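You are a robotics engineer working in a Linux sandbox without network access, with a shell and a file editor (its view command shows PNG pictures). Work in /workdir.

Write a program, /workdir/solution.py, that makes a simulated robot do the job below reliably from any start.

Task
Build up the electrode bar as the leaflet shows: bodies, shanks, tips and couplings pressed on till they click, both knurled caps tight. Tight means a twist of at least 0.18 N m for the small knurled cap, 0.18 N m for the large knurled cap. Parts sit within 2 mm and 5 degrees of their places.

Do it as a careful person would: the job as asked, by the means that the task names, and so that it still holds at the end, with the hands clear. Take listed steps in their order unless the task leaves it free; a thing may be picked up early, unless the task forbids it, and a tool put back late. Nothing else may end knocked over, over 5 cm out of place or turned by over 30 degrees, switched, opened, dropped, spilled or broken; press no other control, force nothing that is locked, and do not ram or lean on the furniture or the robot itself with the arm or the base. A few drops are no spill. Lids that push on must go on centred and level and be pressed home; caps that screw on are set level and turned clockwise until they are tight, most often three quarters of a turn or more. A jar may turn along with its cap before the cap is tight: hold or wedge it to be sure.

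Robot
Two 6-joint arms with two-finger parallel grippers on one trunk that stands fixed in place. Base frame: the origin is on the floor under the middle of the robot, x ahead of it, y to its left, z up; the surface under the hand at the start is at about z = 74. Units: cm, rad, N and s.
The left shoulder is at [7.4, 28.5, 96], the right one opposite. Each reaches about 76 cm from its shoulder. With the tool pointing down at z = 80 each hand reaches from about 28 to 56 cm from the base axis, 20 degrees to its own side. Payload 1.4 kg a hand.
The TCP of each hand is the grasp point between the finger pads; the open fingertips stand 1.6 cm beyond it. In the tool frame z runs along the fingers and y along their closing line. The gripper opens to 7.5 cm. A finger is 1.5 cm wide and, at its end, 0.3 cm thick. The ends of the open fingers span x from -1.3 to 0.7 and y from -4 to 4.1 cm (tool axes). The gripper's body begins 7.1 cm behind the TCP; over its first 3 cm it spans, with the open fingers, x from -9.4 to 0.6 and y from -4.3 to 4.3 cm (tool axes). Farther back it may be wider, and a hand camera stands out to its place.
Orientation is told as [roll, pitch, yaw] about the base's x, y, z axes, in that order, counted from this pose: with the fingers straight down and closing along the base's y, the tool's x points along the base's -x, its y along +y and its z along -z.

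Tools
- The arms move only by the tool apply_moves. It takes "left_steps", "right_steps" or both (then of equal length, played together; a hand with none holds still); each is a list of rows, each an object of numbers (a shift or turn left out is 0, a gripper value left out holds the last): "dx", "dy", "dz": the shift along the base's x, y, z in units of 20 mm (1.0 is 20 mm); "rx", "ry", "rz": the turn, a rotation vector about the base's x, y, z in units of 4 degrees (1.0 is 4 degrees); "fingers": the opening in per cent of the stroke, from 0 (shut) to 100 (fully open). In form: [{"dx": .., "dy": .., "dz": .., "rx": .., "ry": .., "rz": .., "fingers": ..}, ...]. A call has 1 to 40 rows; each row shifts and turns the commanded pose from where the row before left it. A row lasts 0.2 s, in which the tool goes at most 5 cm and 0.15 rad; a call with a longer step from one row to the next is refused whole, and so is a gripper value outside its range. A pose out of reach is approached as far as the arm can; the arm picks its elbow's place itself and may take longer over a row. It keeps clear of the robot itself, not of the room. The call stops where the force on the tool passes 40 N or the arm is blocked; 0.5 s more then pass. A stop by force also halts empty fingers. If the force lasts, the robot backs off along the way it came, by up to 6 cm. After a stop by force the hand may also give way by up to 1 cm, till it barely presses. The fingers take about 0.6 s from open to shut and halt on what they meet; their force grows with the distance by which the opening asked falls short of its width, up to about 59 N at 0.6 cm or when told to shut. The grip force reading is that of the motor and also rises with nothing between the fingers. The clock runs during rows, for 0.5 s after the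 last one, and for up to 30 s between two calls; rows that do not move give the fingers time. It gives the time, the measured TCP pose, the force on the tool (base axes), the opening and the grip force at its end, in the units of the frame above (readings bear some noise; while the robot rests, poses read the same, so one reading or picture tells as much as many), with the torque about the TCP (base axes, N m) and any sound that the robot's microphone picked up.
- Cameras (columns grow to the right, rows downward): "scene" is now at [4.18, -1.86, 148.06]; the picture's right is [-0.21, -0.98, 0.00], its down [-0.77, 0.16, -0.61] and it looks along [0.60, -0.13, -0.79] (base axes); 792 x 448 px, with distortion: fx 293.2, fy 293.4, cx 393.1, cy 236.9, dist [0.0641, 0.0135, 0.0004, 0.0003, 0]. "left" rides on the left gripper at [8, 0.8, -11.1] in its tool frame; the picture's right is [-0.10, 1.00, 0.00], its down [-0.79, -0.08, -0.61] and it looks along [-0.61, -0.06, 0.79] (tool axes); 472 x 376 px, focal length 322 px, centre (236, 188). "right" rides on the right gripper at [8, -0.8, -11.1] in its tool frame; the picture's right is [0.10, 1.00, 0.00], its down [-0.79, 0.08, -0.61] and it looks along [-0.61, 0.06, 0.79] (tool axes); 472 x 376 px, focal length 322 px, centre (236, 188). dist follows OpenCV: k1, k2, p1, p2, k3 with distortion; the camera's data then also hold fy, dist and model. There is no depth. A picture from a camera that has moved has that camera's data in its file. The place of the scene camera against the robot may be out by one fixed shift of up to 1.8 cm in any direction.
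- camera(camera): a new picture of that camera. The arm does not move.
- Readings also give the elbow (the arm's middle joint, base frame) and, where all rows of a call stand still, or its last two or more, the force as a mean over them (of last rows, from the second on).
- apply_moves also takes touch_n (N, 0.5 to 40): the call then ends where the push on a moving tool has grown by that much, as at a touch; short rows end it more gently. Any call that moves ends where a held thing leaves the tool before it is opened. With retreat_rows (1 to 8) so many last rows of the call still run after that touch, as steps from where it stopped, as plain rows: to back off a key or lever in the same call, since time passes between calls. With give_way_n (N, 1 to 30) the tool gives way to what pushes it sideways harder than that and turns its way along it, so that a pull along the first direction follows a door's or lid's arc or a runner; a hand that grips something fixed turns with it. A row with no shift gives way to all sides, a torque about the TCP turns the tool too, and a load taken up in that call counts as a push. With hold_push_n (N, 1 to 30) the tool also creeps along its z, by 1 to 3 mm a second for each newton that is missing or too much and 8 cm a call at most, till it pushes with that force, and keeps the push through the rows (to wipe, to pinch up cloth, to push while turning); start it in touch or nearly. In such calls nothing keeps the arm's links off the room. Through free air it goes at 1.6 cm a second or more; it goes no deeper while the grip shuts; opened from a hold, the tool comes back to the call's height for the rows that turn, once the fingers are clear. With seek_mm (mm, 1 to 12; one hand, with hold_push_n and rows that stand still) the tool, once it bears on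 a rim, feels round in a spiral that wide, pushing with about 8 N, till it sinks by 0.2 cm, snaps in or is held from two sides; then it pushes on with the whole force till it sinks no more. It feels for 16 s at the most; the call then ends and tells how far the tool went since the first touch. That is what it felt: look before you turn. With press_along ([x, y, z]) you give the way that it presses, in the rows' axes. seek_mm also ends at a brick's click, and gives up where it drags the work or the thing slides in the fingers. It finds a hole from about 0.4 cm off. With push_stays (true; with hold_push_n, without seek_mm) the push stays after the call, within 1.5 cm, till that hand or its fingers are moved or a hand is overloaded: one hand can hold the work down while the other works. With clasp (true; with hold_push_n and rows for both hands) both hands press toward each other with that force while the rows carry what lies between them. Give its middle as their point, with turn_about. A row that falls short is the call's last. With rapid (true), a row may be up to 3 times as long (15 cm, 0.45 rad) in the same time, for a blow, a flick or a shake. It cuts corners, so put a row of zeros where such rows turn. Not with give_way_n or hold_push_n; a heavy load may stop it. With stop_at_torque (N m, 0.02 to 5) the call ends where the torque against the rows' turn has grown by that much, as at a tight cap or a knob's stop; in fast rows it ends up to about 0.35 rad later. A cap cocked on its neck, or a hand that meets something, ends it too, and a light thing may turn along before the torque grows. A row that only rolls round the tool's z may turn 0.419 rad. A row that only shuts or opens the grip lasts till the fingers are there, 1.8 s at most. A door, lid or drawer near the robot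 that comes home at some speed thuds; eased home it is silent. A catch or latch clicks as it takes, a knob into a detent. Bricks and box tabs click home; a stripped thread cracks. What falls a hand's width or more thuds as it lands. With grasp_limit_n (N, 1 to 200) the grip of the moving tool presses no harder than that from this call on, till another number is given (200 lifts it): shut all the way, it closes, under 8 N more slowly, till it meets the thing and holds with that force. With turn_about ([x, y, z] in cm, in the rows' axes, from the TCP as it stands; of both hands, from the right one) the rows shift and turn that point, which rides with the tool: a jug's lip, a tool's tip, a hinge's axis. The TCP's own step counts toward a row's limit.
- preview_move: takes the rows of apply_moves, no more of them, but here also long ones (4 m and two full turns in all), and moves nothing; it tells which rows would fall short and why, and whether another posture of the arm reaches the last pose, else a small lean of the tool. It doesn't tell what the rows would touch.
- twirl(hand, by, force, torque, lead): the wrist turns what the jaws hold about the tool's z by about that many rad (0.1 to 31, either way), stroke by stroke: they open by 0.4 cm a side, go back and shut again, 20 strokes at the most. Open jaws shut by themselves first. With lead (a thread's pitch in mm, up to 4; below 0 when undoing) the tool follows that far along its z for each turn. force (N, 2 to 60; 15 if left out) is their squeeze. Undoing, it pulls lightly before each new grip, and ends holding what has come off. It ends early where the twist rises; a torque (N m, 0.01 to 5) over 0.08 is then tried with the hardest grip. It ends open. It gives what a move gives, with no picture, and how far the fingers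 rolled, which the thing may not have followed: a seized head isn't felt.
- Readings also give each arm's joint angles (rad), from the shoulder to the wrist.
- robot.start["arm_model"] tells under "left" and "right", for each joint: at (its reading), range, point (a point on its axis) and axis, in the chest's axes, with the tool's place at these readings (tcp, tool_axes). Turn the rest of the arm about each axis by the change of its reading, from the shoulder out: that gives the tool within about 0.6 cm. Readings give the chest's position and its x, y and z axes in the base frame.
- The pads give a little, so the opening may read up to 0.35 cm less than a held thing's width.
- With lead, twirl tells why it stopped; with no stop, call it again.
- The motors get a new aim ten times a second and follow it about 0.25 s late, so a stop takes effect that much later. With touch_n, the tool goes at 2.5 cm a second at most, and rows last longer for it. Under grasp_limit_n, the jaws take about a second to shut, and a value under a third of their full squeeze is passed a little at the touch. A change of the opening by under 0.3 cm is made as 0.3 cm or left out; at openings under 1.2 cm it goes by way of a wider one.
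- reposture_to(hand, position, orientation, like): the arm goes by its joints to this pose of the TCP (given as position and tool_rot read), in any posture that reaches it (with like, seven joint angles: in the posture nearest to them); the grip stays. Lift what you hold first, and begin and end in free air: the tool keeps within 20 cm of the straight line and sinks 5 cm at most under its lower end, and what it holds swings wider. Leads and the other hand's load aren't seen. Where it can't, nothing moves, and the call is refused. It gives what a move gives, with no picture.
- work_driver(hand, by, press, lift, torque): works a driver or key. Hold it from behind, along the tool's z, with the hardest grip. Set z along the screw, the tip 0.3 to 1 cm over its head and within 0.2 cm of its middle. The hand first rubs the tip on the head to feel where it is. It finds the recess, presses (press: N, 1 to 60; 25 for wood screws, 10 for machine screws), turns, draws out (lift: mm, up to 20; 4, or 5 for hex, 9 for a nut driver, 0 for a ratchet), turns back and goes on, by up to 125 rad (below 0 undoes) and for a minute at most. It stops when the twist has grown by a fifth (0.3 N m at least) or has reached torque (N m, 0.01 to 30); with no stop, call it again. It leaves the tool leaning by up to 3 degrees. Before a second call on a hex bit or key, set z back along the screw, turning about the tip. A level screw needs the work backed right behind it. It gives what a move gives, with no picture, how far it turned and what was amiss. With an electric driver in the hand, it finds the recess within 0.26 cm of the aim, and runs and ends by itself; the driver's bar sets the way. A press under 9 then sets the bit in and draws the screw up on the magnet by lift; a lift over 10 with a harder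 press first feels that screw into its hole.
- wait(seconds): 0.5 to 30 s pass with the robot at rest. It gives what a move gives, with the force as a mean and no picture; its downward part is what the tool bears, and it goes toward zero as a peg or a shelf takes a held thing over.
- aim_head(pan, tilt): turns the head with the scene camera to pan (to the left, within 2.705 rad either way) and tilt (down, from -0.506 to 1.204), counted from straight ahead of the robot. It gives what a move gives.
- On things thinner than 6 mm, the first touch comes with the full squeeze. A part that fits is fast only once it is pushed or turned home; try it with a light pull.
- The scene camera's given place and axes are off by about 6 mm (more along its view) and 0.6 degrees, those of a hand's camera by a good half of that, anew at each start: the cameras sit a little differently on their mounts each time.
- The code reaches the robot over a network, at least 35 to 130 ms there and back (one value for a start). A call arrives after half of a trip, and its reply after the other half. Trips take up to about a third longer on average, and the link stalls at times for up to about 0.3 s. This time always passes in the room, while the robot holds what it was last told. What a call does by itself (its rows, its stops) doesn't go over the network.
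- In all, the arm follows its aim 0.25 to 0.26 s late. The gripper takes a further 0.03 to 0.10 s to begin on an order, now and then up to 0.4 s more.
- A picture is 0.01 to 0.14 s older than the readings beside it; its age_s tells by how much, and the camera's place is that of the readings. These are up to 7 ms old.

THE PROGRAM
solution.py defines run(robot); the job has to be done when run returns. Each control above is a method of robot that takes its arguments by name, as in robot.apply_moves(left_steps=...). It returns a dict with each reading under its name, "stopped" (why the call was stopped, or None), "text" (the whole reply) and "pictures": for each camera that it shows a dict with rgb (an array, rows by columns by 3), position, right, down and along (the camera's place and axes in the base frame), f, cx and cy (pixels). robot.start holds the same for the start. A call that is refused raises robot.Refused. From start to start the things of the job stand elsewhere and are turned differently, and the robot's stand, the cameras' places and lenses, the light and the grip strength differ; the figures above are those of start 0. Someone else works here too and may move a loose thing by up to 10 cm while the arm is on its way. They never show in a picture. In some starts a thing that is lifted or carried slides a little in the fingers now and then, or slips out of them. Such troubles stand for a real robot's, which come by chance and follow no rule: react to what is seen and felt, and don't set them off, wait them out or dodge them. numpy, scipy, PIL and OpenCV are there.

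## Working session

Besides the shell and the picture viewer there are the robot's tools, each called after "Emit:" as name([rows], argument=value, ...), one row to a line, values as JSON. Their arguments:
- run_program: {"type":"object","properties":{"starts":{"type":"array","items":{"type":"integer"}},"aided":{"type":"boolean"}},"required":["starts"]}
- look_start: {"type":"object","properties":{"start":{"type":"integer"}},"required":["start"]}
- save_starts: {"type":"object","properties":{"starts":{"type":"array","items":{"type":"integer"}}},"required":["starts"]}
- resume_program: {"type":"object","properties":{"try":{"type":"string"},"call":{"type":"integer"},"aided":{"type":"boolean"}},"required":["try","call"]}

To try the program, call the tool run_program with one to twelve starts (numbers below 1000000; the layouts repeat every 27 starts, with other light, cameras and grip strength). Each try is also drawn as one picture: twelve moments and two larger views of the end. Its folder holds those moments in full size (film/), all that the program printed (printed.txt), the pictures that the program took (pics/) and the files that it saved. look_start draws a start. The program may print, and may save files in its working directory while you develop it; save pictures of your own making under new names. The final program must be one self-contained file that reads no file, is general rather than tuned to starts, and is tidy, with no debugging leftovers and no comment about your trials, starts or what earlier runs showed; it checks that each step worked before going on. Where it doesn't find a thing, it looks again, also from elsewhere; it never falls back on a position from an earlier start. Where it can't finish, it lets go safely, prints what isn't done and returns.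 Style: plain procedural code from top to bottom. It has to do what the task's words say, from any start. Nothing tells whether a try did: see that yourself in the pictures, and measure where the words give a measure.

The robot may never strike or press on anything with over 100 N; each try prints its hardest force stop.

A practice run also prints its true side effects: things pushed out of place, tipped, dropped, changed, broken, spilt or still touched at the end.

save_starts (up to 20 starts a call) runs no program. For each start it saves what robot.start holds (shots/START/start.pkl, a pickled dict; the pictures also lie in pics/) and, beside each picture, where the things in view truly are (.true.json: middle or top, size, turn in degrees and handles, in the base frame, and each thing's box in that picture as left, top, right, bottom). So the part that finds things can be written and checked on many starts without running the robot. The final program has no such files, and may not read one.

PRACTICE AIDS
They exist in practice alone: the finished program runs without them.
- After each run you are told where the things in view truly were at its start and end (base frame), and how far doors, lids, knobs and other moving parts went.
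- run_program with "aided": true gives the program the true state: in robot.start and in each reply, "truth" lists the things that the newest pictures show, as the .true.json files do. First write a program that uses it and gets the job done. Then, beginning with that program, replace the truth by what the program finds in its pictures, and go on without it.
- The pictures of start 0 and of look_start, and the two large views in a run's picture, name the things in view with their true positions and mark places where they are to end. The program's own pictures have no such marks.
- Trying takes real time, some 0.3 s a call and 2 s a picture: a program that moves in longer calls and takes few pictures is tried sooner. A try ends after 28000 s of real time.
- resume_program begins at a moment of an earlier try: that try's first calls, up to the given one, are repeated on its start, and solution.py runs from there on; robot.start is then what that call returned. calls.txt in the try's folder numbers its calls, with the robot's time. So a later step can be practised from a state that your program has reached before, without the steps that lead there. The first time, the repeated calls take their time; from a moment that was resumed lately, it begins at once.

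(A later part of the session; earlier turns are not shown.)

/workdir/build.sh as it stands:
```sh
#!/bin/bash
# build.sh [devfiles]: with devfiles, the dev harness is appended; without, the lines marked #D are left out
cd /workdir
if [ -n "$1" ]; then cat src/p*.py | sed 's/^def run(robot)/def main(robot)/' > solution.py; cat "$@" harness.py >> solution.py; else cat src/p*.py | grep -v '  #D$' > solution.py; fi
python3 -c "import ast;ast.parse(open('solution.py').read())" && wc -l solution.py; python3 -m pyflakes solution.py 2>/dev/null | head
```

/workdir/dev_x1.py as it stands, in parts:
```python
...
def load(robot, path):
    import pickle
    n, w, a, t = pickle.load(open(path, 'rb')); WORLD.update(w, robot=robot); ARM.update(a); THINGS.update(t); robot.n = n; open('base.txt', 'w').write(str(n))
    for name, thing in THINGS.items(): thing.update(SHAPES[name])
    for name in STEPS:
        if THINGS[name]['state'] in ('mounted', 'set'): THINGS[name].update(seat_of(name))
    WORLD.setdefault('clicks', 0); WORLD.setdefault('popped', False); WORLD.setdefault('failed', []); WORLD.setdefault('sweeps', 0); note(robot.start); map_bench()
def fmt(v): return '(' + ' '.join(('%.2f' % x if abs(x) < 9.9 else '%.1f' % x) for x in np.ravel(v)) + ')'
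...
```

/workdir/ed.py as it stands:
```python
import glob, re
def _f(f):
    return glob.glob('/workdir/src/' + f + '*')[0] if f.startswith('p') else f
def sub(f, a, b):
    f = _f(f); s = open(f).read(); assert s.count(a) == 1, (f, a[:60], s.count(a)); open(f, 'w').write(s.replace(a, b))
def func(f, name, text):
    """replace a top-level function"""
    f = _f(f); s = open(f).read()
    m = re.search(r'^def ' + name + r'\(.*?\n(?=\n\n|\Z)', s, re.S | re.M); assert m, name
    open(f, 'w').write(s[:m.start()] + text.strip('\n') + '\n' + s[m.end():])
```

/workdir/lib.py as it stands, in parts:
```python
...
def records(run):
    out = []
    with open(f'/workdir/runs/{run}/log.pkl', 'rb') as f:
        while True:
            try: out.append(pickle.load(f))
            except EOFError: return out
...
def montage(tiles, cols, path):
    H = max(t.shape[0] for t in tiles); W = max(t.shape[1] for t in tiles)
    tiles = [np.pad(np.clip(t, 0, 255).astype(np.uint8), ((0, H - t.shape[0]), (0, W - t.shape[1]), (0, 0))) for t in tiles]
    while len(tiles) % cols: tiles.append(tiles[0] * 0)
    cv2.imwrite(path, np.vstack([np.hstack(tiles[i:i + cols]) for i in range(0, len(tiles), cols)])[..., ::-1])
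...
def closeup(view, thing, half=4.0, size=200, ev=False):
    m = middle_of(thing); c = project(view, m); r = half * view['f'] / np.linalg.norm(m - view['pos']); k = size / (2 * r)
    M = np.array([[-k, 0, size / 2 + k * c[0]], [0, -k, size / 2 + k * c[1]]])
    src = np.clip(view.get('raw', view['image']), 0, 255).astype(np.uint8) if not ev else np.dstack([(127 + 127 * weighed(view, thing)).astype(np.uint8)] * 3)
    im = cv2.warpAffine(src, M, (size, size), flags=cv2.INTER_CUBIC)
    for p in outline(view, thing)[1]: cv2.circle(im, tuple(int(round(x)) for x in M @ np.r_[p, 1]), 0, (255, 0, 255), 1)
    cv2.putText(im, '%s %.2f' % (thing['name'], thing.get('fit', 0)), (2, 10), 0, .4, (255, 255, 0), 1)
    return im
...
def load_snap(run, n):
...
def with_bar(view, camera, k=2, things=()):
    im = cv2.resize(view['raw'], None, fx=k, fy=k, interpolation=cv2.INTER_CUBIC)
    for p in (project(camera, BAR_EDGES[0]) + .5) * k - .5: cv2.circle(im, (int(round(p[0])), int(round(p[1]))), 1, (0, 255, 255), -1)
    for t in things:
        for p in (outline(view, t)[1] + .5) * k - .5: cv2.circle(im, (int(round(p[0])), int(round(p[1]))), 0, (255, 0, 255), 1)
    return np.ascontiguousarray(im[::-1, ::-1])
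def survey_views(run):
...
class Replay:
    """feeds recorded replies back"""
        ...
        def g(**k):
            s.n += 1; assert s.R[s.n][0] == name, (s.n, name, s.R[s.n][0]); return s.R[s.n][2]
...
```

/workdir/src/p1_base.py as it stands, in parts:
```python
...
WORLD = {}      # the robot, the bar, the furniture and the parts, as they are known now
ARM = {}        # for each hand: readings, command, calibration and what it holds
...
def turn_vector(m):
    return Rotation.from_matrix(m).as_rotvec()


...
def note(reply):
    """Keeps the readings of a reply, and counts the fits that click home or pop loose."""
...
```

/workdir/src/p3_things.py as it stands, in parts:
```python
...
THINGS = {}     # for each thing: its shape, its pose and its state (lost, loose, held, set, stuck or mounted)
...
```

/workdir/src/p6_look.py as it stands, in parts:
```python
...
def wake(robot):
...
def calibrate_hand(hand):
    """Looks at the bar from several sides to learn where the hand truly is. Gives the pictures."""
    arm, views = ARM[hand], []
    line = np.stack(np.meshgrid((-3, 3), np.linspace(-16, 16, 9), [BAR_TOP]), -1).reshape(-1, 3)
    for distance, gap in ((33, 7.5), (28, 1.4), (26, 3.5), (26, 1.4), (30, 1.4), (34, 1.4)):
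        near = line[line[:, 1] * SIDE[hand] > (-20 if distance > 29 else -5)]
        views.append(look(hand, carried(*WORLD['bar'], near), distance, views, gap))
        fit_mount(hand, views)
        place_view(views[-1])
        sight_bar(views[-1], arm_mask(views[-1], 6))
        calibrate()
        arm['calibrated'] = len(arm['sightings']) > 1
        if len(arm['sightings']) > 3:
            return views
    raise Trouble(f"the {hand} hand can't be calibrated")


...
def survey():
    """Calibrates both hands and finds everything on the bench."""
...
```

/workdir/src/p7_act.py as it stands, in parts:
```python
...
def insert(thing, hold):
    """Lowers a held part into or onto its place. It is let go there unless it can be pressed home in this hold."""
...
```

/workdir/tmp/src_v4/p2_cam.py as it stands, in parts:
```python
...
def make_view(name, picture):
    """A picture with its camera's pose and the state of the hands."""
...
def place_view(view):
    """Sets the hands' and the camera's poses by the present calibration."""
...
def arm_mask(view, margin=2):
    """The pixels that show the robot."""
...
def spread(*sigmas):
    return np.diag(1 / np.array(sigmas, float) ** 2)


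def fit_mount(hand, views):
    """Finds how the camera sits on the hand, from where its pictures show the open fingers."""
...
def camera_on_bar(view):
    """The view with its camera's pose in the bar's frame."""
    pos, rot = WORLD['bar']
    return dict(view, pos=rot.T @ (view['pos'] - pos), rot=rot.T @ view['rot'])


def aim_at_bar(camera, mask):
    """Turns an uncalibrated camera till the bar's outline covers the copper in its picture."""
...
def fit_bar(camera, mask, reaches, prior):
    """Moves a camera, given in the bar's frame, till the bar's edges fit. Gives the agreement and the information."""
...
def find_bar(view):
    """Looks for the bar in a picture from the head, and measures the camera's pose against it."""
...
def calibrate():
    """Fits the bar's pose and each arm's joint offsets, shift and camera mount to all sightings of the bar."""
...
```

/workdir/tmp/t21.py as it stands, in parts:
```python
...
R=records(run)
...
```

```bash
cd /workdir; sed -n 205,390p src/p2_cam.py; sed -n 113,134p lib.py
```

```text
    ARM[hand]['mount'] = mount
    ARM[hand]['mount seen'] = (so_far + step, information + spread(.3, .3, .3, .004, .004, .004))


# ---------------------------------------------------------------------------------------------- the bar

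BAR_HALF = np.array([2.4, 15.66])
BAR_TOP = 4.2
PLATE_HALF = np.array([4.83, 16.52])
PLATE_TOP = 0.8
HOLES = {'IN': (13.8, 0.5), 'LONG': (9.2, 0.81), 'SMALL': (3.2, 0.81),
         'LARGE': (-3.2, 0.81), 'SHORT': (-9.2, 0.81), 'OUT': (-13.8, 0.5)}


def bar_edge_table():
    """Points on the bar's edges, each with its direction, outward side, face and colour change."""
    rows = []

    def add(a, b, outward, face, polarity):
        a, b = np.array(a, float), np.array(b, float)
        count = max(2, round(np.linalg.norm(b - a) / 0.5))
        rows.extend((a + (b - a) * (i + 0.5) / count, unit(b - a), outward, face, polarity) for i in range(count))

    for half, z, on_top, polarity in ((BAR_HALF, BAR_TOP, True, (-1, 0, 0)), (BAR_HALF, PLATE_TOP, False, (-1, 0.5, 0.5)),
                                      (PLATE_HALF, PLATE_TOP, True, (0, 0, 0))):
        x, y = half
        for s in (1, -1):
            add((s * x, -y, z), (s * x, y, z), (s, 0, 0), UP if on_top else (s, 0, 0), polarity)
            add((-x, s * y, z), (x, s * y, z), (0, s, 0), UP if on_top else (0, s, 0), polarity)
    for y, radius in HOLES.values():
        for angle in np.arange(16) * np.pi / 8:
            out = np.array([np.cos(angle), np.sin(angle), 0])
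            rows.append(([0, y, BAR_TOP] + radius * out, np.cross(UP, out), out, UP, (0, 0, 0)))
        for s in (1, -1) if radius > 0.6 else ():
            x, z = -BAR_HALF[0], 3.24 + 0.69 * s
            add((x, y - 1.83, z), (x, y + 1.83, z), (0, 0, s), (-1, 0, 0), (0, -1, -1))
            add((x, y + 1.83 * s, 2.55), (x, y + 1.83 * s, 3.93), (0, s, 0), (-1, 0, 0), (0, -1, -1))
    return np.array([[np.array(v, float) for v in row] for row in rows]).transpose(1, 0, 2)


BAR_EDGES = bar_edge_table()


def hidden_by_box(points, eye, low, high):
    rays = np.where(np.abs(eye - points) < 1e-9, 1e-9, eye - points)
    a, b = (low - points) / rays, (high - points) / rays
    enter, leave = np.minimum(a, b).max(-1), np.maximum(a, b).min(-1)
    return (leave > enter) & (leave > 0) & (enter < 1)


def copper_evidence(view):
    """For each pixel, from -1 to 1: is it redder than the bench and the robot?"""
    log = np.log(view['image'] + 8)
    return np.clip((log[..., 0] - log[..., 1] - 0.15) * 6, -1, 1)


def camera_on_bar(view):
    """The view with its camera's pose in the bar's frame."""
    pos, rot = WORLD['bar']
    return dict(view, pos=rot.T @ (view['pos'] - pos), rot=rot.T @ view['rot'])


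def aim_at_bar(camera, mask):
    """Turns an uncalibrated camera till the bar's outline covers the copper in its picture."""
    copper = cv2.resize(copper_evidence(camera) * (mask == 0), None, fx=0.25, fy=0.25, interpolation=cv2.INTER_AREA)
    corners = box_corners((*-BAR_HALF, PLATE_TOP), (*BAR_HALF, BAR_TOP))
    turns = np.stack(np.meshgrid(np.arange(-9, 10), np.arange(-9, 10), np.arange(-8, 9, 2)), -1).reshape(-1, 3)
    rots = camera['rot'] @ turn(np.radians(turns))
    scores = -0.3 * (turns ** 2).sum(1)
    for i, rot in enumerate(rots):
        outline = cv2.convexHull((4 * (project(dict(camera, rot=rot), corners) - 1.5)).astype(np.int32))
        scores[i] += (copper * cv2.fillConvexPoly(np.zeros(copper.shape, np.uint8), outline, 1, shift=4)).sum()
    camera['rot'] = rots[np.argmax(scores)]


def fit_bar(camera, mask, reaches, prior):
    """Moves a camera, given in the bar's frame, till the bar's edges fit. Gives the agreement and the information."""
    points, along, outward, faces, polarity = BAR_EDGES
    start = camera['pos'], camera['rot']
    for reach in reaches:
        pixels, normals = edge_normals(camera, points, along, outward)
        seen = (unit(camera['pos'] - points) * faces).sum(1) > 0.2
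        seen &= ~hidden_by_box(points, camera['pos'], np.r_[0.02 - BAR_HALF, 0], np.r_[BAR_HALF, BAR_TOP] - 0.02)
        seen &= unmasked(mask, pixels) & ((points - camera['pos']) @ camera['rot'][:, 2] > 3)
        if seen.sum() < 30:
            return 0.0, None
        shifts, strengths = find_edges(camera['image'], pixels[seen], normals[seen], reach, polarity[seen])
        so_far = np.r_[camera['pos'] - start[0], turn_vector(camera['rot'] @ start[1].T)]
        slopes = -edge_slopes(camera, points[seen], normals[seen], camera['pos'])
        step, information, agreement = robust_step(slopes, shifts, strengths, reach, prior, so_far)
        camera['pos'], camera['rot'] = camera['pos'] + step[:3], turn(step[3:]) @ camera['rot']
    return agreement, information


def bench_grid(height, cell):
    x, y = np.meshgrid(np.arange(22, 90, cell), np.arange(-76, 60, cell), indexing='ij')
    return np.stack([x, y, np.full(x.shape, float(height))], -1)


def laid_out(view, channel, places):
    """What a channel of the picture holds at these places, or 0 where they are out of view."""
    pixels = project(view, places)
    return sample(channel.astype(np.float32), pixels) * unmasked(np.zeros(channel.shape), pixels)


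def best_rectangle(evidence, places, half, yaws):
    """The middle and the yaw of the rectangle that covers most evidence on a map, and the share that it covers."""
    cell = places[1, 0, 0] - places[0, 0, 0]
    reach = int(np.hypot(*half) / cell) + 1
    grid = np.stack(np.meshgrid(*[np.arange(-reach, reach + 1) * cell] * 2, indexing='ij'), -1)
    best = (-np.inf,)
    for yaw in yaws:
        kernel = (np.abs(grid @ about(2, yaw)[:2, :2]) < half).all(-1).astype(np.float32)
        cover = cv2.filter2D(evidence.astype(np.float32), -1, kernel / kernel.sum(), borderType=cv2.BORDER_CONSTANT)
        index = np.unravel_index(np.argmax(cover), cover.shape)
        best = max(best, (cover[index], yaw, tuple(places[index][:2])))
    return np.array(best[2]), best[1], best[0]


def find_bar(view):
    """Looks for the bar in a picture from the head, and measures the camera's pose against it."""
    places, mask = bench_grid(TABLE + BAR_TOP - 1, 0.4), arm_mask(view)
    copper = laid_out(view, copper_evidence(view) * (mask == 0), places)
    middle, yaw, share = best_rectangle(copper, places, BAR_HALF, np.radians(np.arange(-60, 61, 2)))
    if share > 0.5:
        WORLD['bar'] = (np.r_[middle, TABLE], about(2, yaw))
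        camera = camera_on_bar(view)
        fit_bar(camera, mask, (8, 6, 4, 3, 2, 2), spread(1.5, 1.5, 1.5, .01, .01, .01))
        WORLD['head'] = camera['pos'], camera['rot']
    return share > 0.5


def calibrate():
    """Fits the bar's pose and each arm's joint offsets, shift and camera mount to all sightings of the bar."""
    for _ in range(3):
        bar_pos, bar_rot = WORLD['bar']
        matrix, vector = np.zeros((34, 34)), np.zeros(34)

        def add(slopes, weight, error):
            matrix[:] += slopes.T @ weight @ slopes
            vector[:] += slopes.T @ weight @ error

        unknown = np.eye(34)
        if 'floor' in WORLD:
            add(unknown[:4], spread(1e-3, 1e-3, 1e-3, 1e-4), np.zeros(4))
        add(unknown[:4], spread(3, 3, 0.05, 0.1), np.array([0, 0, TABLE - bar_pos[2], 0]))
        for i, (hand, arm) in enumerate(ARM.items()):
            joints, shift, mount = np.split(unknown[4 + 15 * i:19 + 15 * i], (6, 9))
            nominal, (seen, information) = nominal_mount(hand), arm['mount seen']
            add(joints, spread(0.008, 0.01, 0.014, 0.05, 0.05, 0.05), -arm['offset'])
            add(mount, information, seen - np.r_[arm['mount'][0] - nominal[0], turn_vector(arm['mount'][1] @ nominal[1].T)])
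            home = np.array([35, 25 * SIDE[hand], 90.0])
            pos, _, points, axes = true_chain(hand, inverse(hand, home, TOOL_DOWN))
            add(np.cross(axes, pos - points).T @ joints + shift, spread(0.6, 0.6, 0.6), home - pos)
            for q, camera_pos, camera_rot, covariance in arm['sightings']:
                pos, rot, points, axes = true_chain(hand, q)
                eye = pos + rot @ arm['mount'][0]
                measured = bar_pos + bar_rot @ camera_pos
                error = np.r_[measured - eye, turn_vector(bar_rot @ camera_rot @ (rot @ arm['mount'][1]).T)]
                slopes = np.hstack([np.cross(axes, eye - points), axes]).T @ joints + np.kron(np.eye(2), rot) @ mount
                slopes[:3] += shift - unknown[:3]
                slopes[:, 3] = -np.r_[np.cross(UP, measured - bar_pos), UP]
                both = np.kron(np.eye(2), bar_rot)
                weight = np.linalg.inv(both @ covariance @ both.T + np.diag([0.06 ** 2] * 3 + [0.0025 ** 2] * 3))
                add(slopes, weight / (1 + error @ weight @ error / 20 * arm['calibrated']), error)
        step = np.linalg.solve(matrix, vector)
        WORLD['bar'] = (bar_pos + step[:3], about(2, step[3]) @ bar_rot)
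        for arm, change in zip(ARM.values(), step[4:].reshape(2, 15)):
            arm['offset'], arm['shift'] = arm['offset'] + change[:6], arm['shift'] + change[6:9]
            arm['mount'] = (arm['mount'][0] + change[9:12], turn(change[12:]) @ arm['mount'][1])


def sight_bar(view, mask):
    """Measures a hand camera's pose against the bar and keeps the sighting. Gives that camera, or None."""
    arm = ARM[view['name']]
    camera = camera_on_bar(view)
    if arm['calibrated']:
        agreement, information = fit_bar(camera, mask, (8, 5, 3, 2, 2), spread(.5, .5, .5, .02, .02, .02))
    else:
        aim_at_bar(camera, mask)
        agreement, information = fit_bar(camera, mask, (12, 10, 8, 6, 4, 3, 2, 2), spread(1.5, 1.5, 1.5, .1, .1, .1))
    if agreement < (0.55 if 'floor' in WORLD else 0.68):
        return None
    covariance = np.linalg.inv(information + spread(2, 2, 2, .2, .2, .2))
    arm['sightings'].append((view['hands'][view['name']][0], camera['pos'], camera['rot'], covariance))
    return camera
def survey_views(run):
    R = records(run)
    n, w, a, t = pickle.load(open(f'/workdir/runs/{run}/state_survey.pkl', 'rb'))
    reset(R[0][2]); WORLD.update(w, robot=_R); THINGS.clear(); THINGS.update(t); WORLD['clicks'] = 0
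    for h in a: ARM[h].update({k: a[h][k] for k in ('offset', 'shift', 'mount')})
    for name, x in THINGS.items(): x.update(SHAPES[name]); x.setdefault('upset', False)
    views = []
    for i, (name, k, r) in enumerate(R[1:n + 1], 1):
        note(r)
        if name != 'camera' or k['camera'] == 'scene': continue
        v = make_view(k['camera'], r['pictures'][k['camera']]); v['raw'] = r['pictures'][k['camera']]['rgb']; v['n'] = i; views.append(v)
    truth = {}
    for name, k, r in R[:n + 1]:
        for t in r.get('truth') or []: truth[(t['name'], tuple(np.round(np.array(t['centre']) / 2)))] = t
    return views, list(truth.values())
class Replay:
    """feeds recorded replies back"""
    def __init__(s, run): s.R = records(run); s.start = s.R[0][2]; s.n = 0; s.truth = None; s.t = 0
    def __getattr__(s, name):
        def g(**k):
            s.n += 1; assert s.R[s.n][0] == name, (s.n, name, s.R[s.n][0]); return s.R[s.n][2]
        return g
```

```bash
cd /workdir; cat > tmp/a17.py <<'E'
import sys; sys.path.insert(0,'/workdir')
from lib import *
views,truth=survey_views('033_start17')
n, w, a, t = pickle.load(open(f'/workdir/runs/033_start17/state_survey.pkl', 'rb'))
tiles=[]
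rv=[v for v in views if v['name']=='right'][:4]
for v,s in zip(rv,a['right']['sightings']):
    cam=dict(v,pos=s[1],rot=s[2]); tiles.append(cv2.resize(with_bar(v,cam,2),None,fx=.7,fy=.7,interpolation=cv2.INTER_AREA)); print(v['n'],fmt(s[1]),fmt(np.sqrt(np.diag(s[3]))[:3]))
montage(tiles,2,'/workdir/tmp/m.png')
E
python3 tmp/a17.py
```

```text
41 (-14.4 -8.07 32.7) (0.10 0.13 0.08)
44 (1.23 -20.8 23.8) (0.09 0.09 0.12)
47 (-16.9 4.26 21.1) (0.08 0.19 0.10)
50 (0.88 -0.42 34.0) (0.12 0.19 0.06)
```

View /workdir/tmp/m.png

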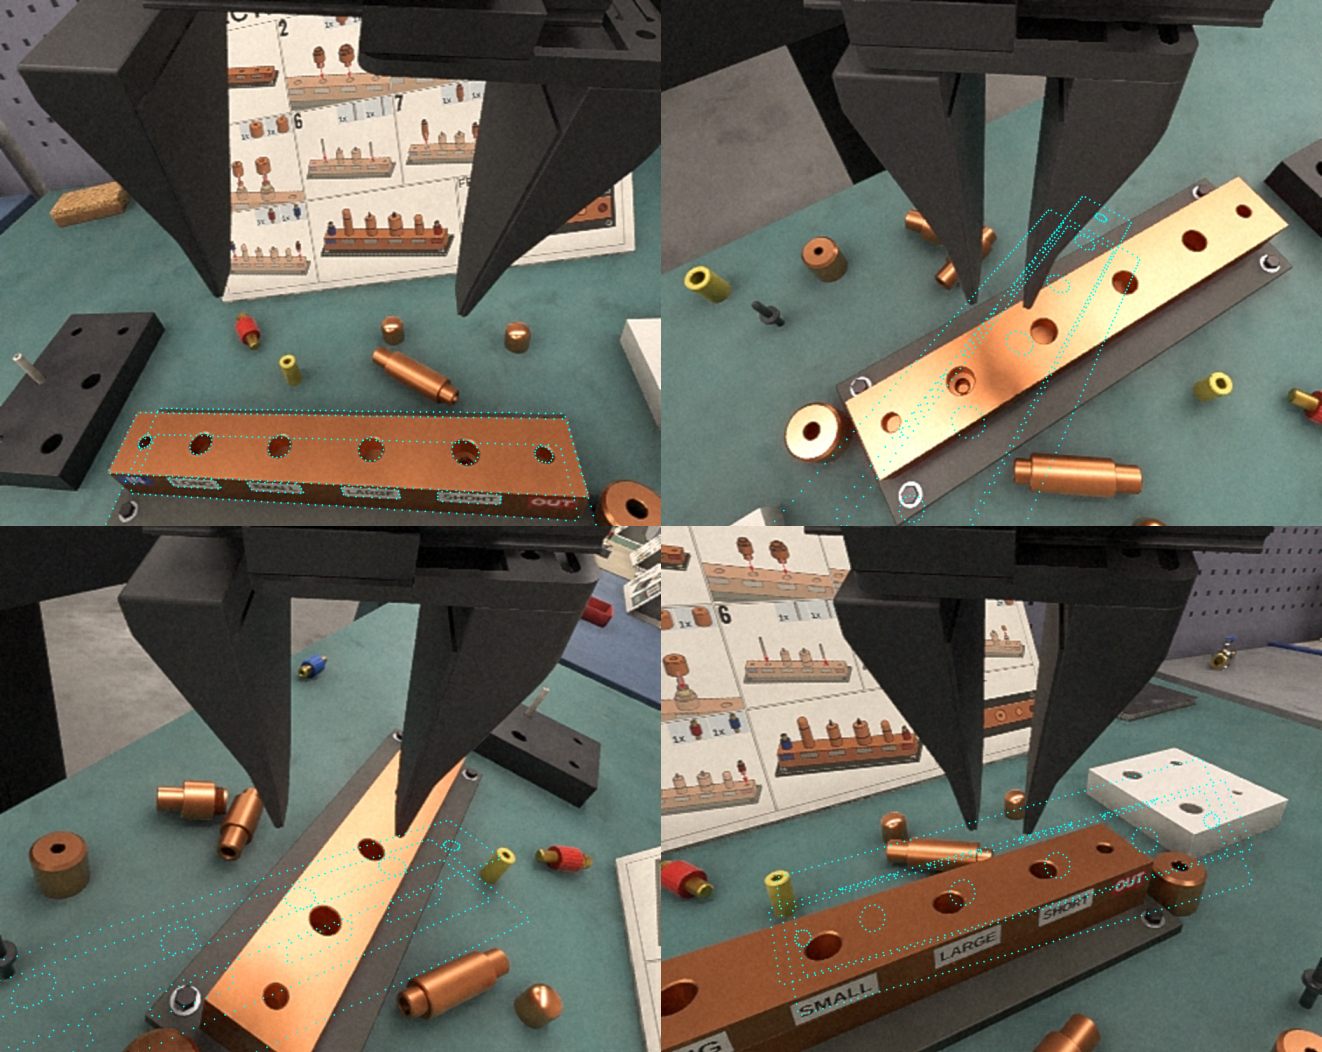

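```bash
cd /workdir; cat > tmp/a17.py <<'E'
import sys; sys.path.insert(0,'/workdir')
from lib import *
import lib
run=sys.argv[1]; hand=sys.argv[2]
rb=Replay(run); WORLD.clear(); ARM.clear(); THINGS.clear(); wake(rb)
tiles=[]; g=wake.__globals__
fb=g['fit_bar']
def fit(camera,mask,reaches,prior):
    p0=camera['pos'].copy()
    r=fb(camera,mask,reaches,prior)
    if camera['name']==hand:
        camera['raw']=rb.R[rb.n][2]['pictures'][hand]['rgb']
        print(rb.n,'agree %.2f'%r[0],fmt(camera['pos']),fmt(camera['pos']-p0),ARM[hand]['calibrated'])
        tiles.append(cv2.resize(with_bar(camera,camera,2),None,fx=.55,fy=.55,interpolation=cv2.INTER_AREA))
    return r
g['fit_bar']=fit
g['search']=(lambda s: lambda names,views: s(names,views) if len(names)==1 else None)(g['search'])
try: survey()
except Exception as e: print(repr(e))
for h,a in ARM.items(): print(h,fmt(np.degrees(a['offset'])),fmt(a['shift']),fmt(a['mount'][0]))
montage(tiles,3,'/workdir/tmp/m.png')
E
python3 tmp/a17.py 033_start17 right
```

```text
41 agree 0.97 (-14.4 -8.07 32.7) (0.22 -0.15 -0.05) False
44 agree 0.57 (4.85 -9.20 32.3) (-0.68 0.90 0.74) False
47 agree 0.80 (1.23 -20.8 23.8) (-0.04 1.77 -0.09) False
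50 agree 0.74 (-16.9 4.26 21.1) (-0.21 -0.34 -0.14) True
53 agree 0.74 (0.88 -0.42 34.0) (-0.12 0.05 -0.17) True
left (-0.27 0.50 -0.30 -5.87 -0.31 0.92) (-2.60 -0.00 0.53) (8.62 0.64 -11.4)
right (-0.27 -0.30 -0.67 3.11 0.93 -3.03) (0.85 1.16 -0.63) (8.20 -0.44 -10.7)
```

View /workdir/tmp/m.png

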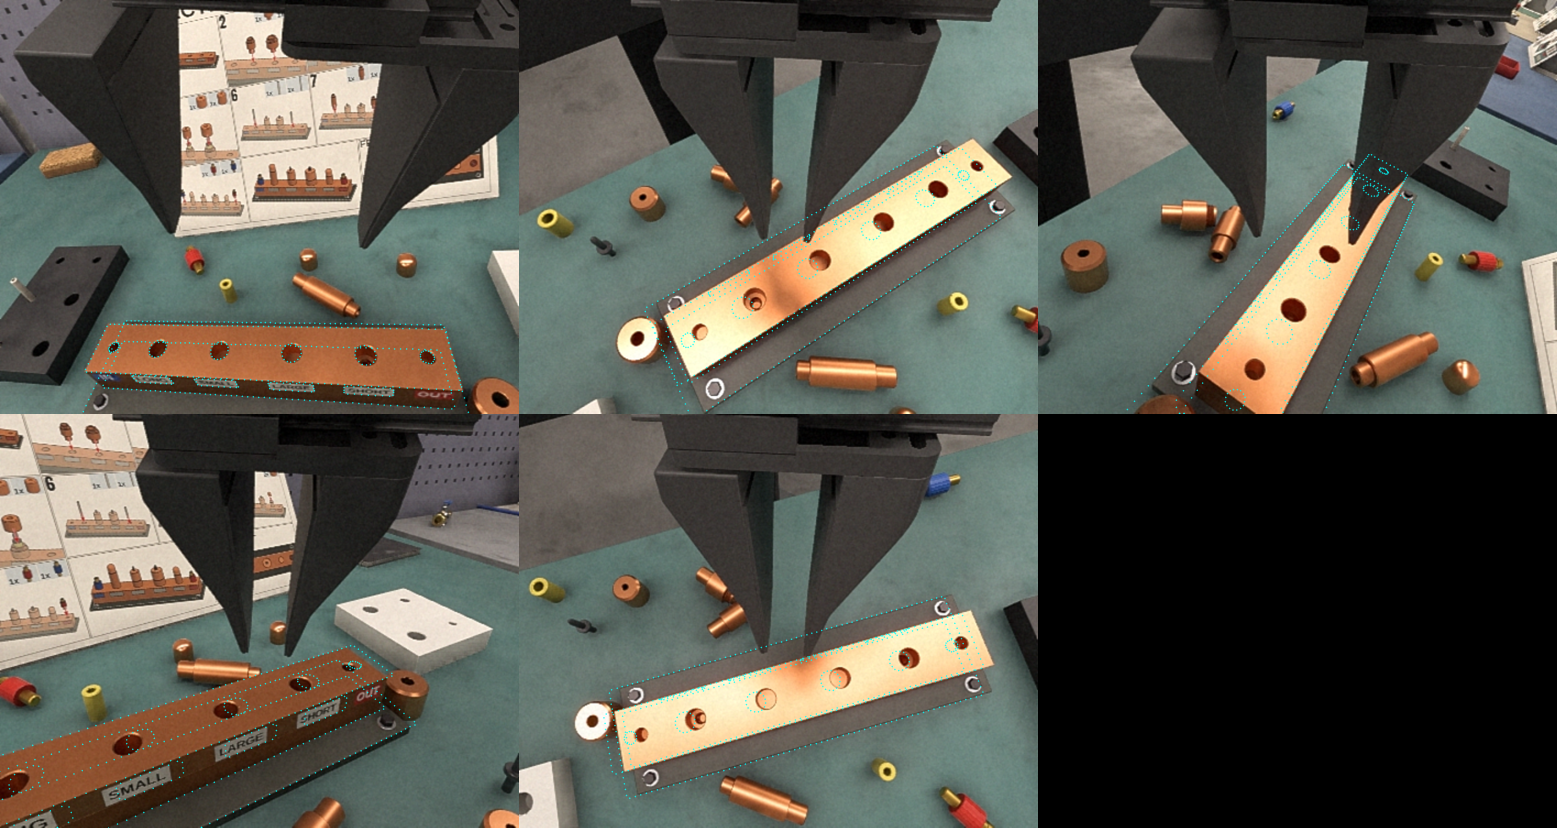

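```bash
cd /workdir; cat > tmp/e3.py <<'E'
import sys; sys.path.insert(0,'/workdir')
from ed import *
func('p2', 'sight_bar', '''
def sight_bar(view, mask):
    """Measures a hand camera's pose against the bar and keeps the sighting. Gives that camera, or None.

    The long edges fit anywhere along the bar, so the fit is begun at several places along it.
    """
    arm, start, fits = ARM[view['name']], camera_on_bar(view), []
    if not arm['calibrated']:
        aim_at_bar(start, mask)
        fit_bar(start, mask, (12, 10, 8, 6), spread(1.5, 1.5, 1.5, .1, .1, .1))
    span, play = (1.0, 0.02) if arm['calibrated'] else (3.5, 0.05)
    for shift in np.arange(-span, span + 0.1, 0.5):
        camera = dict(start, pos=start['pos'] + shift * np.eye(3)[1])
        agreement, information = fit_bar(camera, mask, (8, 5, 3, 2, 2), spread(*[25 * play] * 3, *[play] * 3))
        fits.append((agreement - 0.02 * abs(shift) / span, information, camera))
    agreement, information, camera = max(fits, key=lambda fit: fit[0])
    WORLD['last fits'] = [(fit[0], fit[2]['pos'][1] - start['pos'][1]) for fit in fits]  #D
    if agreement < (0.55 if 'floor' in WORLD else 0.68):
        return None
    covariance = np.linalg.inv(information + spread(2, 2, 2, .2, .2, .2))
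    arm['sightings'].append((view['hands'][view['name']][0], camera['pos'], camera['rot'], covariance))
    return camera
''')
E
python3 tmp/e3.py; sed -i 's/span, play = (1.0, 0.02)/span, slack = (1.0, 0.02)/; s/spread(\*\[25 \* play\] \* 3, \*\[play\] \* 3)/spread(*[25 * slack] * 3, *[slack] * 3)/' src/p2_cam.py; ./build.sh dev_x1.py
cat > tmp/calb.py <<'E'
import sys,glob; sys.path.insert(0,'/workdir')
from lib import *
for run in sys.argv[1:]:
    R=records(run); rb=Replay(run); WORLD.clear(); ARM.clear(); THINGS.clear(); wake(rb)
    n, w, a, t = pickle.load(open(f'/workdir/runs/{run}/state_survey.pkl', 'rb'))
    views={'left':[],'right':[]}; out={'left':'','right':''}
    for i,(name,k,r) in enumerate(R[1:n+1],1):
        note(r)
        if name!='camera': continue
        h=k['camera']; v=make_view(h,r['pictures'][h])
        if h=='scene':
            if 'bar' not in WORLD: find_bar(v)
            continue
        arm=ARM[h]
        if len(arm['sightings'])>3 or len(views[h])>5: continue
        views[h].append(v); fit_mount(h,views[h]); place_view(v); sight_bar(v,arm_mask(v,6)); calibrate(); arm['calibrated']=len(arm['sightings'])>1
        f=sorted(WORLD['last fits'])[::-1]; o=[x for x in f if abs(x[1]-f[0][1])>0.35]
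        out[h]+=' %.2f/%.2f(%+.1f)'%(f[0][0],o[0][0] if o else 0,f[0][1])
    for h in ARM: print(run[9:].ljust(2),h[0],out[h],'dshift',fmt(ARM[h]['shift']-a[h]['shift']-WORLD['bar'][0]+w['bar'][0]))
E
time python3 tmp/calb.py $(cd runs; ls -d 033_start*)
```

```text
2149 solution.py
0  l  0.98/0.69(-0.1) 0.92/0.70(+0.1) 0.88/0.86(+0.1) 0.96/0.68(-0.1) dshift (0.04 0.02 0.02)
0  r  0.94/0.68(-0.0) 0.84/0.62(-0.2) 0.91/0.75(-0.0) 0.87/0.66(+0.1) dshift (-0.12 -0.07 -0.17)
12 l  0.89/0.61(-0.2) 0.85/0.63(-1.2) 0.98/0.77(+0.0) 0.90/0.67(+0.0) dshift (0.02 -0.04 0.21)
12 r  0.85/0.68(-0.1) 0.88/0.63(+0.1) 0.96/0.75(-0.1) 0.92/0.64(-0.0) dshift (0.01 -0.02 0.01)
13 l  0.73/0.72(-0.4) 0.85/0.61(+0.3) 0.47/0.41(+0.6) 0.97/0.71(-0.1) 0.29/0.29(+0.7) 0.32/0.31(+0.7) dshift (-0.37 -0.03 -0.54)
13 r  0.99/0.74(+0.0) 0.99/0.75(-0.0) 0.94/0.81(-0.1) 0.95/0.92(+0.1) dshift (-0.02 0.02 0.08)
14 l  0.89/0.66(+0.0) 0.94/0.66(+0.0) 0.88/0.76(+0.1) 0.92/0.65(+0.0) dshift (-0.01 -0.02 0.02)
14 r  0.98/0.69(+0.0) 0.96/0.70(+0.1) 0.94/0.78(-0.1) 0.91/0.91(+0.0) dshift (-0.01 0.01 -0.05)
15 l  0.95/0.68(-0.0) 0.94/0.68(-0.1) 0.95/0.79(+0.2) 0.87/0.69(+0.1) dshift (-0.03 -0.02 -0.03)
15 r  0.95/0.67(-0.0) 0.92/0.69(-0.1) 0.92/0.79(-0.0) 0.92/0.71(+0.1) dshift (-0.01 0.02 0.01)
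16 l  0.95/0.73(+0.1) 0.93/0.67(+0.1) 0.95/0.81(+0.0) 0.94/0.69(-0.0) dshift (0.01 0.01 0.01)
16 r  0.98/0.70(-0.0) 0.88/0.64(+0.1) 0.92/0.83(-0.1) 0.92/0.70(-0.0) dshift (0.00 0.01 0.01)
17 l  0.94/0.69(-0.0) 0.88/0.70(-0.5) 0.93/0.79(+0.2) 0.91/0.68(-0.0) dshift (0.09 0.16 -0.11)
17 r  0.97/0.71(-0.0) 0.83/0.64(-0.7) 0.93/0.83(-0.1) 0.94/0.69(+0.0) dshift (0.05 -0.90 0.55)
2  l  0.94/0.68(+0.1) 0.94/0.57(-0.0) 0.92/0.74(+0.2) 0.91/0.73(-0.0) dshift (0.02 -0.02 -0.02)
2  r  0.98/0.73(-0.0) 0.99/0.73(+0.0) 0.93/0.81(-0.1) 0.92/0.73(-0.2) dshift (0.01 -0.01 0.01)
4  l  0.98/0.68(+0.1) 0.24/0.24(+3.7) 0.96/0.72(+0.0) 0.92/0.66(-0.1) 0.92/0.88(+0.1) dshift (0.00 0.01 -0.01)
4  r  0.82/0.62(-0.0) 0.26/0.26(-2.1) 0.89/0.67(+0.0) 0.86/0.70(-0.1) 0.93/0.67(-0.0) dshift (-0.01 -0.00 -0.00)
6  l  0.97/0.73(+0.0) 0.95/0.73(-0.1) 0.90/0.88(+0.1) 0.93/0.70(-0.0) dshift (-0.00 -0.00 0.01)
6  r  0.99/0.69(-0.0) 0.98/0.72(+0.0) 0.91/0.78(-0.2) 0.94/0.68(+0.1) dshift (-0.00 0.01 0.00)
7  l  0.91/0.60(-0.1) 0.22/0.22(+2.8) 0.90/0.78(-0.0) 0.27/0.23(+0.4) 0.32/0.28(+0.1) 0.00/-0.01(+0.0) dshift (-0.02 0.08 -0.11)
7  r  0.95/0.69(-0.1) 0.87/0.55(-0.1) 0.90/0.80(-0.1) 0.88/0.69(+0.1) dshift (0.16 -0.30 -0.15)
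9  l  0.98/0.65(-0.0) 0.98/0.71(+0.0) 0.94/0.79(+0.2) 0.95/0.67(-0.2) dshift (0.00 0.00 0.00)
9  r  0.95/0.67(-0.0) 0.93/0.69(-0.1) 0.93/0.76(+0.0) 0.91/0.69(+0.2) dshift (0.00 -0.01 0.00)
real	0m23.185s
user	0m22.300s
sys	0m1.609s
```

```bash
cd /workdir; cat > tmp/calb2.py <<'E'
import sys,glob; sys.path.insert(0,'/workdir')
from lib import *
tiles=[]
for run,hand,want in (('033_start13','left',(0,2,4)),('033_start7','left',(1,3,4)),('033_start4','left',(1,)),('033_start4','right',(1,)),('033_start4','right',(0,))):
    R=records(run); rb=Replay(run); WORLD.clear(); ARM.clear(); THINGS.clear(); wake(rb)
    n, w, a, t = pickle.load(open(f'/workdir/runs/{run}/state_survey.pkl', 'rb'))
    views={'left':[],'right':[]}
    for i,(name,k,r) in enumerate(R[1:n+1],1):
        note(r)
        if name!='camera': continue
        h=k['camera']; v=make_view(h,r['pictures'][h]); v['raw']=r['pictures'][h]['rgb']
        if h=='scene':
            if 'bar' not in WORLD: find_bar(v)
            continue
        arm=ARM[h]
        if len(arm['sightings'])>3 or len(views[h])>5: continue
        views[h].append(v); fit_mount(h,views[h]); place_view(v)
        if h==hand and len(views[h])-1 in want:
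            c=camera_on_bar(v); c0=dict(c)
            if not arm['calibrated']: aim_at_bar(c,arm_mask(v,6))
            im=with_bar(v,c,2)
            tiles.append(cv2.resize(im,None,fx=.55,fy=.55,interpolation=cv2.INTER_AREA)); print(run,h,i,fmt(np.degrees(turn_vector(c0['rot'].T@c['rot']))),arm['calibrated'],'orig used',any(np.allclose(s[0],v['hands'][h][0],atol=.01) for s in a[h]['sightings']))
        sight_bar(v,arm_mask(v,6)); calibrate(); arm['calibrated']=len(arm['sightings'])>1
montage(tiles,3,'/workdir/tmp/m.png')
E
python3 tmp/calb2.py
```

```text
033_start13 left 7 (-4.00 1.00 -2.00) False orig used False
033_start13 left 13 (0.00 0.00 0.00) True orig used True
033_start13 left 19 (0.00 0.00 0.00) True orig used False
033_start7 left 10 (7.00 -9.00 8.00) False orig used False
033_start7 left 16 (0.00 0.00 0.00) True orig used True
033_start7 left 19 (0.00 0.00 0.00) True orig used True
033_start4 left 10 (3.00 -9.00 2.00) False orig used False
033_start4 right 44 (2.00 9.00 -0.00) False orig used False
033_start4 right 41 (-1.00 0.00 -2.00) False orig used True
```

View /workdir/tmp/m.png

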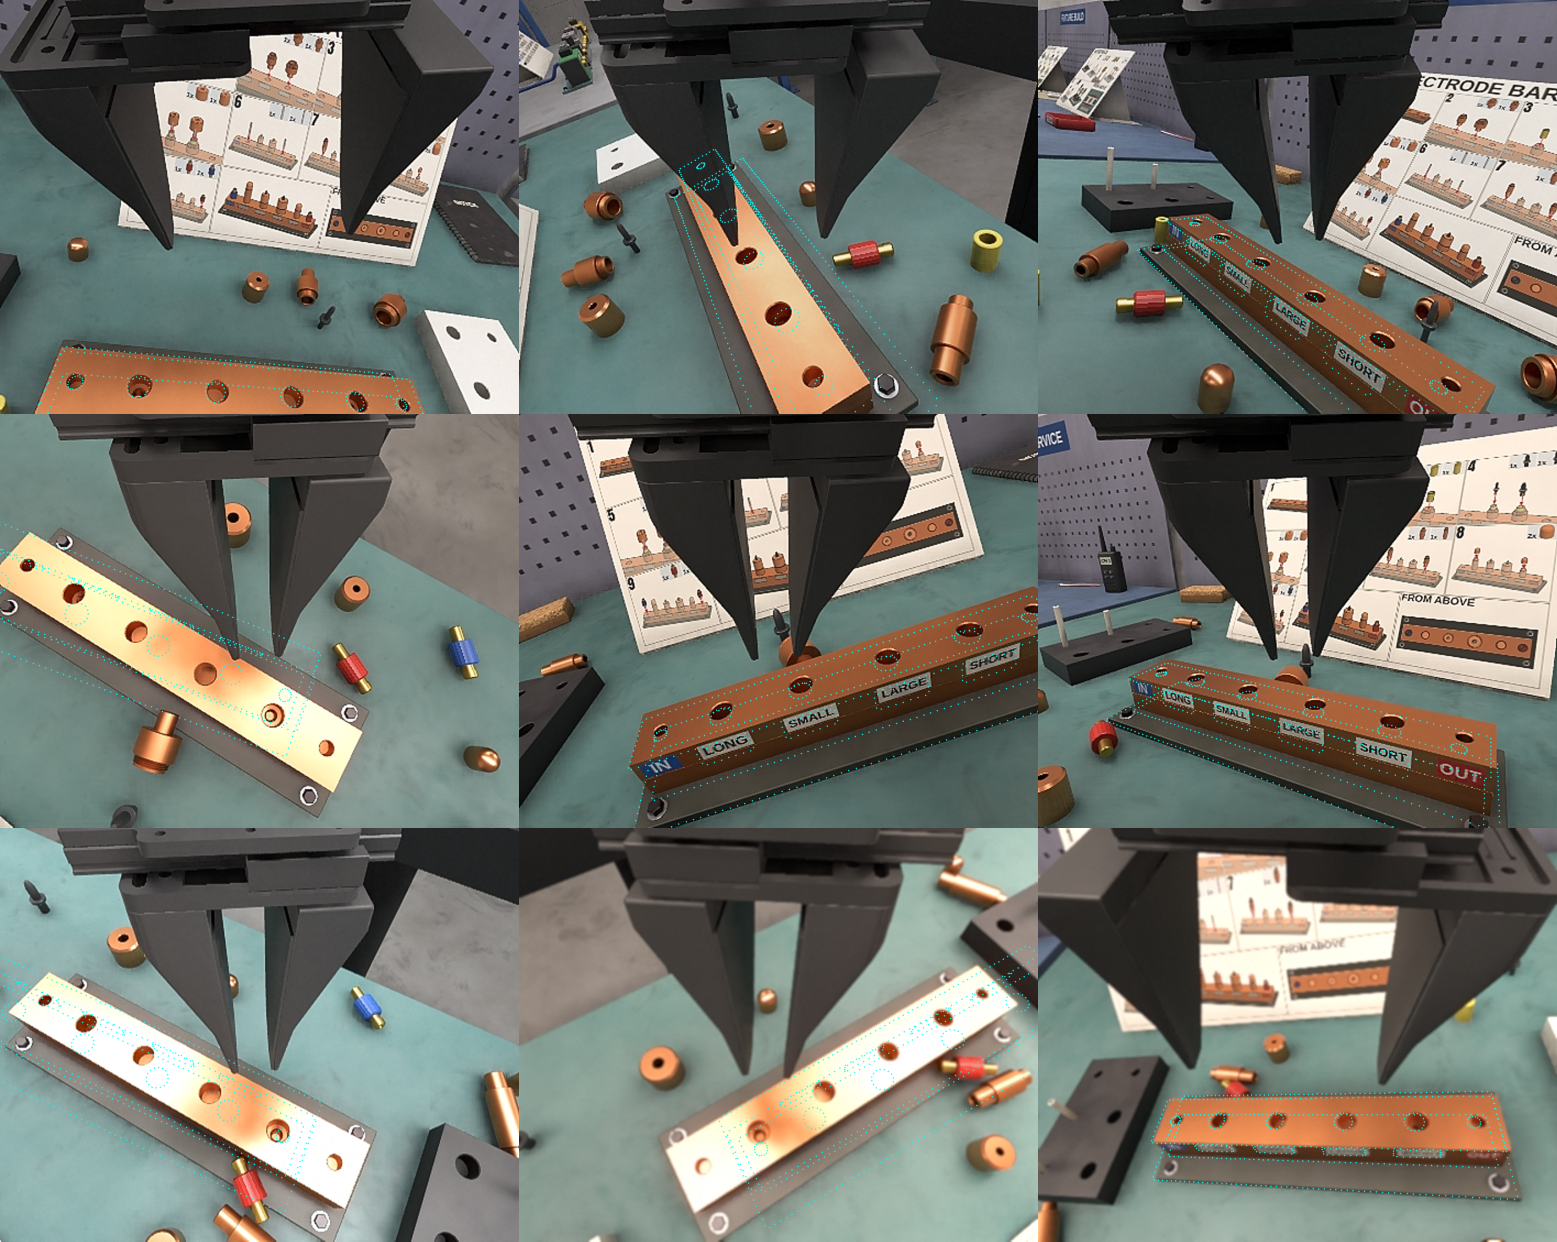

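```bash
cd /workdir; cat > tmp/e3.py <<'E'
import sys; sys.path.insert(0,'/workdir')
from ed import *
func('p2', 'sight_bar', '''
def sight_bar(view, mask):
    """Measures a hand camera's pose against the bar and keeps the sighting. Gives that camera, or None.

    The long edges fit anywhere along the bar, so the fit is begun at several places along it.
    """
    arm, starts, fits = ARM[view['name']], [camera_on_bar(view)], []
    span, leeway, least = (1.0, 0.02, 0.55) if arm['calibrated'] else (2.5, 0.05, 0.78)
    if not arm['calibrated']:
        starts.append(aimed_at_bar(starts[0], mask))
        for start in starts:
            fit_bar(start, mask, (12, 10, 8, 6), spread(1.5, 1.5, 1.5, .1, .1, .1))
    for start, shift in product(starts, np.arange(-span, span + 0.1, 0.5)):
        camera = dict(start, pos=start['pos'] + [0, shift, 0])
        agreement, information = fit_bar(camera, mask, (8, 5, 3, 2, 2), spread(*[25 * leeway] * 3, *[leeway] * 3))
        fits.append((agreement - 0.04 * (arm['calibrated'] and shift != 0), information, camera))
    agreement, information, camera = max(fits, key=lambda fit: fit[0])
    WORLD['last fits'] = [(fit[0], fit[2]['pos'][1] - starts[0]['pos'][1]) for fit in fits]  #D
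    if agreement < least:
        return None
    doubt = max(abs(fit[2]['pos'][1] - camera['pos'][1]) for fit in fits if fit[0] > agreement - 0.04)
    covariance = np.linalg.inv(information + spread(2, 2, 2, .2, .2, .2)) + np.diag([0, doubt ** 2, 0, 0, 0, 0])
    arm['sightings'].append((view['hands'][view['name']][0], camera['pos'], camera['rot'], covariance))
    return camera
''')
sub('p2', '''def aim_at_bar(camera, mask):
    """Turns an uncalibrated camera till the bar's outline covers the copper in its picture."""''', '''def aimed_at_bar(camera, mask):
    """An uncalibrated camera, turned till the bar's outline covers the copper in its picture."""''')
sub('p2', "    camera['rot'] = rots[np.argmax(scores)]\n", "    return dict(camera, rot=rots[np.argmax(scores)])\n")
func('p2', 'copper_evidence', '''
def copper_evidence(view):
    """For each pixel, from -1 to 1: is it redder than the bench and the robot? Glare may be copper too."""
    log = np.log(view['image'] + 8)
    glare = np.minimum((view['image'][..., 0] - 240) / 10, 0.3)
    return np.clip(np.maximum((log[..., 0] - log[..., 1] - 0.15) * 6, glare), -1, 1)
''')
sub('p2', "/ 20 * arm['calibrated']), error)", "/ 20 * (len(arm['sightings']) > 3)), error)")
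sub('p6', '''        arm['calibrated'] = len(arm['sightings']) > 1
        if len(arm['sightings']) > 3:
            return views
''', '''        arm['calibrated'] = len(arm['sightings']) > 3
        if arm['calibrated']:
            return views
''')
sub('p6', "(30, 1.4), (34, 1.4)):", "(30, 1.4), (34, 1.4), (24, 2.5), (32, 2.5), (28, 2.5)):")
E
python3 tmp/e3.py; grep -n "calibrated" src/*.py | cut -c1-150; ./build.sh dev_x1.py; sed -i "s/arm\['calibrated'\]=len(arm\['sightings'\])>1/arm['calibrated']=len(arm['sightings'])>3/" tmp/calb.py; time python3 tmp/calb.py $(cd runs; ls -d 033_start*)
```

```text
src/p2_cam.py:269:    """An uncalibrated camera, turned till the bar's outline covers the copper in its picture."""
src/p2_cam.py:384:    span, leeway, least = (1.0, 0.02, 0.55) if arm['calibrated'] else (2.5, 0.05, 0.78)
src/p2_cam.py:385:    if not arm['calibrated']:
src/p2_cam.py:392:        fits.append((agreement - 0.04 * (arm['calibrated'] and shift != 0), information, camera))
src/p6_look.py:11:                         sightings=[], calibrated=False, held=None, weight=0.0, bearing=np.zeros(3))
src/p6_look.py:66:        arm['calibrated'] = len(arm['sightings']) > 3
src/p6_look.py:67:        if arm['calibrated']:
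src/p6_look.py:69:    raise Trouble(f"the {hand} hand can't be calibrated")
2152 solution.py
0  l  0.98/0.69(-2.1) 0.92/0.70(+0.1) 0.88/0.71(+0.0) 0.97/0.70(+0.0) dshift (0.03 0.03 0.06)
0  r  0.96/0.69(-0.9) 0.84/0.65(-0.1) 0.90/0.80(-0.0) 0.90/0.55(+0.0) dshift (-0.10 -0.07 -0.34)
12 l  0.89/0.89(-0.3) 0.96/0.73(-0.1) 0.98/0.81(-0.0) 0.90/0.70(+0.0) dshift (-0.01 -0.08 -0.08)
12 r  0.84/0.68(+0.0) 0.88/0.65(+0.1) 0.96/0.78(+0.0) 0.92/0.57(-0.0) dshift (-0.00 0.04 0.02)
13 l  0.74/0.72(-0.3) 0.94/0.62(+2.5) 0.93/0.84(+0.0) 0.97/0.74(+0.0) 0.94/0.69(-0.0) dshift (-0.08 0.04 0.38)
13 r  0.99/0.75(+0.1) 0.99/0.77(-0.0) 0.95/0.83(-0.0) 0.97/0.71(+0.1) dshift (-0.10 0.13 0.03)
14 l  0.89/0.71(-1.8) 0.95/0.67(-0.0) 0.96/0.81(+0.0) 0.93/0.66(+0.0) dshift (-0.05 0.01 -0.00)
14 r  0.98/0.73(-1.0) 0.96/0.71(+0.1) 0.95/0.80(-0.0) 0.91/0.91(+0.3) dshift (0.01 0.07 -0.03)
15 l  0.95/0.69(-1.3) 0.94/0.69(-0.1) 0.89/0.81(-0.0) 0.87/0.70(+0.0) dshift (0.10 -0.07 -0.38)
15 r  0.95/0.68(+0.9) 0.93/0.70(-0.1) 0.92/0.79(-0.0) 0.92/0.70(+0.0) dshift (0.01 -0.05 0.01)
16 l  0.95/0.79(+2.4) 0.93/0.72(+0.1) 0.96/0.85(+0.0) 0.94/0.72(+0.0) dshift (0.01 0.01 0.00)
16 r  0.98/0.71(-0.0) 0.89/0.74(-0.0) 0.93/0.87(+0.1) 0.92/0.71(-0.1) dshift (0.08 -0.02 -0.03)
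17 l  0.94/0.70(-1.1) 0.90/0.67(-0.0) 0.93/0.76(-0.1) 0.91/0.71(+0.0) dshift (0.09 0.07 -0.30)
17 r  0.97/0.82(+0.2) 0.81/0.65(+0.1) 0.94/0.84(-0.0) 0.93/0.71(+0.0) dshift (0.06 -0.85 0.56)
2  l  0.94/0.69(+2.3) 0.94/0.73(-0.0) 0.91/0.77(-0.1) 0.91/0.76(+0.0) dshift (-0.02 0.00 -0.02)
2  r  0.98/0.74(+0.0) 0.99/0.73(+0.0) 0.93/0.85(-0.1) 0.91/0.75(-0.1) dshift (0.02 -0.04 0.04)
4  l  0.98/0.68(+1.4) 0.94/0.69(+0.2) 0.97/0.73(-0.0) 0.91/0.69(-0.0) dshift (-0.05 0.00 0.03)
4  r  0.82/0.63(-0.0) 0.88/0.66(-0.1) 0.90/0.68(+0.0) 0.86/0.68(-0.0) dshift (-0.10 0.04 -0.04)
6  l  0.97/0.74(-0.9) 0.95/0.73(-0.0) 0.92/0.72(-0.1) 0.93/0.72(-0.0) dshift (0.02 0.02 0.01)
6  r  0.99/0.70(-0.0) 0.98/0.73(+0.0) 0.91/0.80(-0.0) 0.92/0.74(-0.1) dshift (0.02 -0.03 0.00)
7  l  0.91/0.60(+1.1) 0.93/0.71(-0.0) 0.90/0.79(+0.0) 0.98/0.72(+0.0) dshift (0.11 -0.09 -0.18)
7  r  0.95/0.70(-0.2) 0.88/0.57(-0.1) 0.90/0.82(-0.0) 0.88/0.72(-0.0) dshift (-0.06 -0.01 -0.11)
9  l  0.98/0.72(-1.0) 0.98/0.71(+0.0) 0.94/0.81(+0.0) 0.95/0.68(-0.1) dshift (-0.00 -0.03 -0.01)
9  r  0.95/0.67(-0.1) 0.93/0.69(-0.1) 0.94/0.80(-0.0) 0.91/0.72(+0.1) dshift (-0.02 0.03 -0.01)
real	0m32.656s
user	0m32.254s
sys	0m1.083s
```

```bash
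cd /workdir; cat > tmp/sn.py <<'E'
import sys; sys.path.insert(0,'/workdir')
from lib import *
run=sys.argv[1]; tiles=[]; ev='-e' in sys.argv; half=float(os.environ.get('H',4))
for n in [int(a) for a in sys.argv[2:] if a[0]!='-']:
    view,th=load_snap(run,n); tiles.append(closeup(view,th,half,220))
    if ev: tiles.append(closeup(view,th,half,220,True))
montage(tiles,6,'/workdir/tmp/m.png')
E
python3 tmp/sn.py 033_start15 662 703 709 713 732 735 -e
```

```text
(no output)
```

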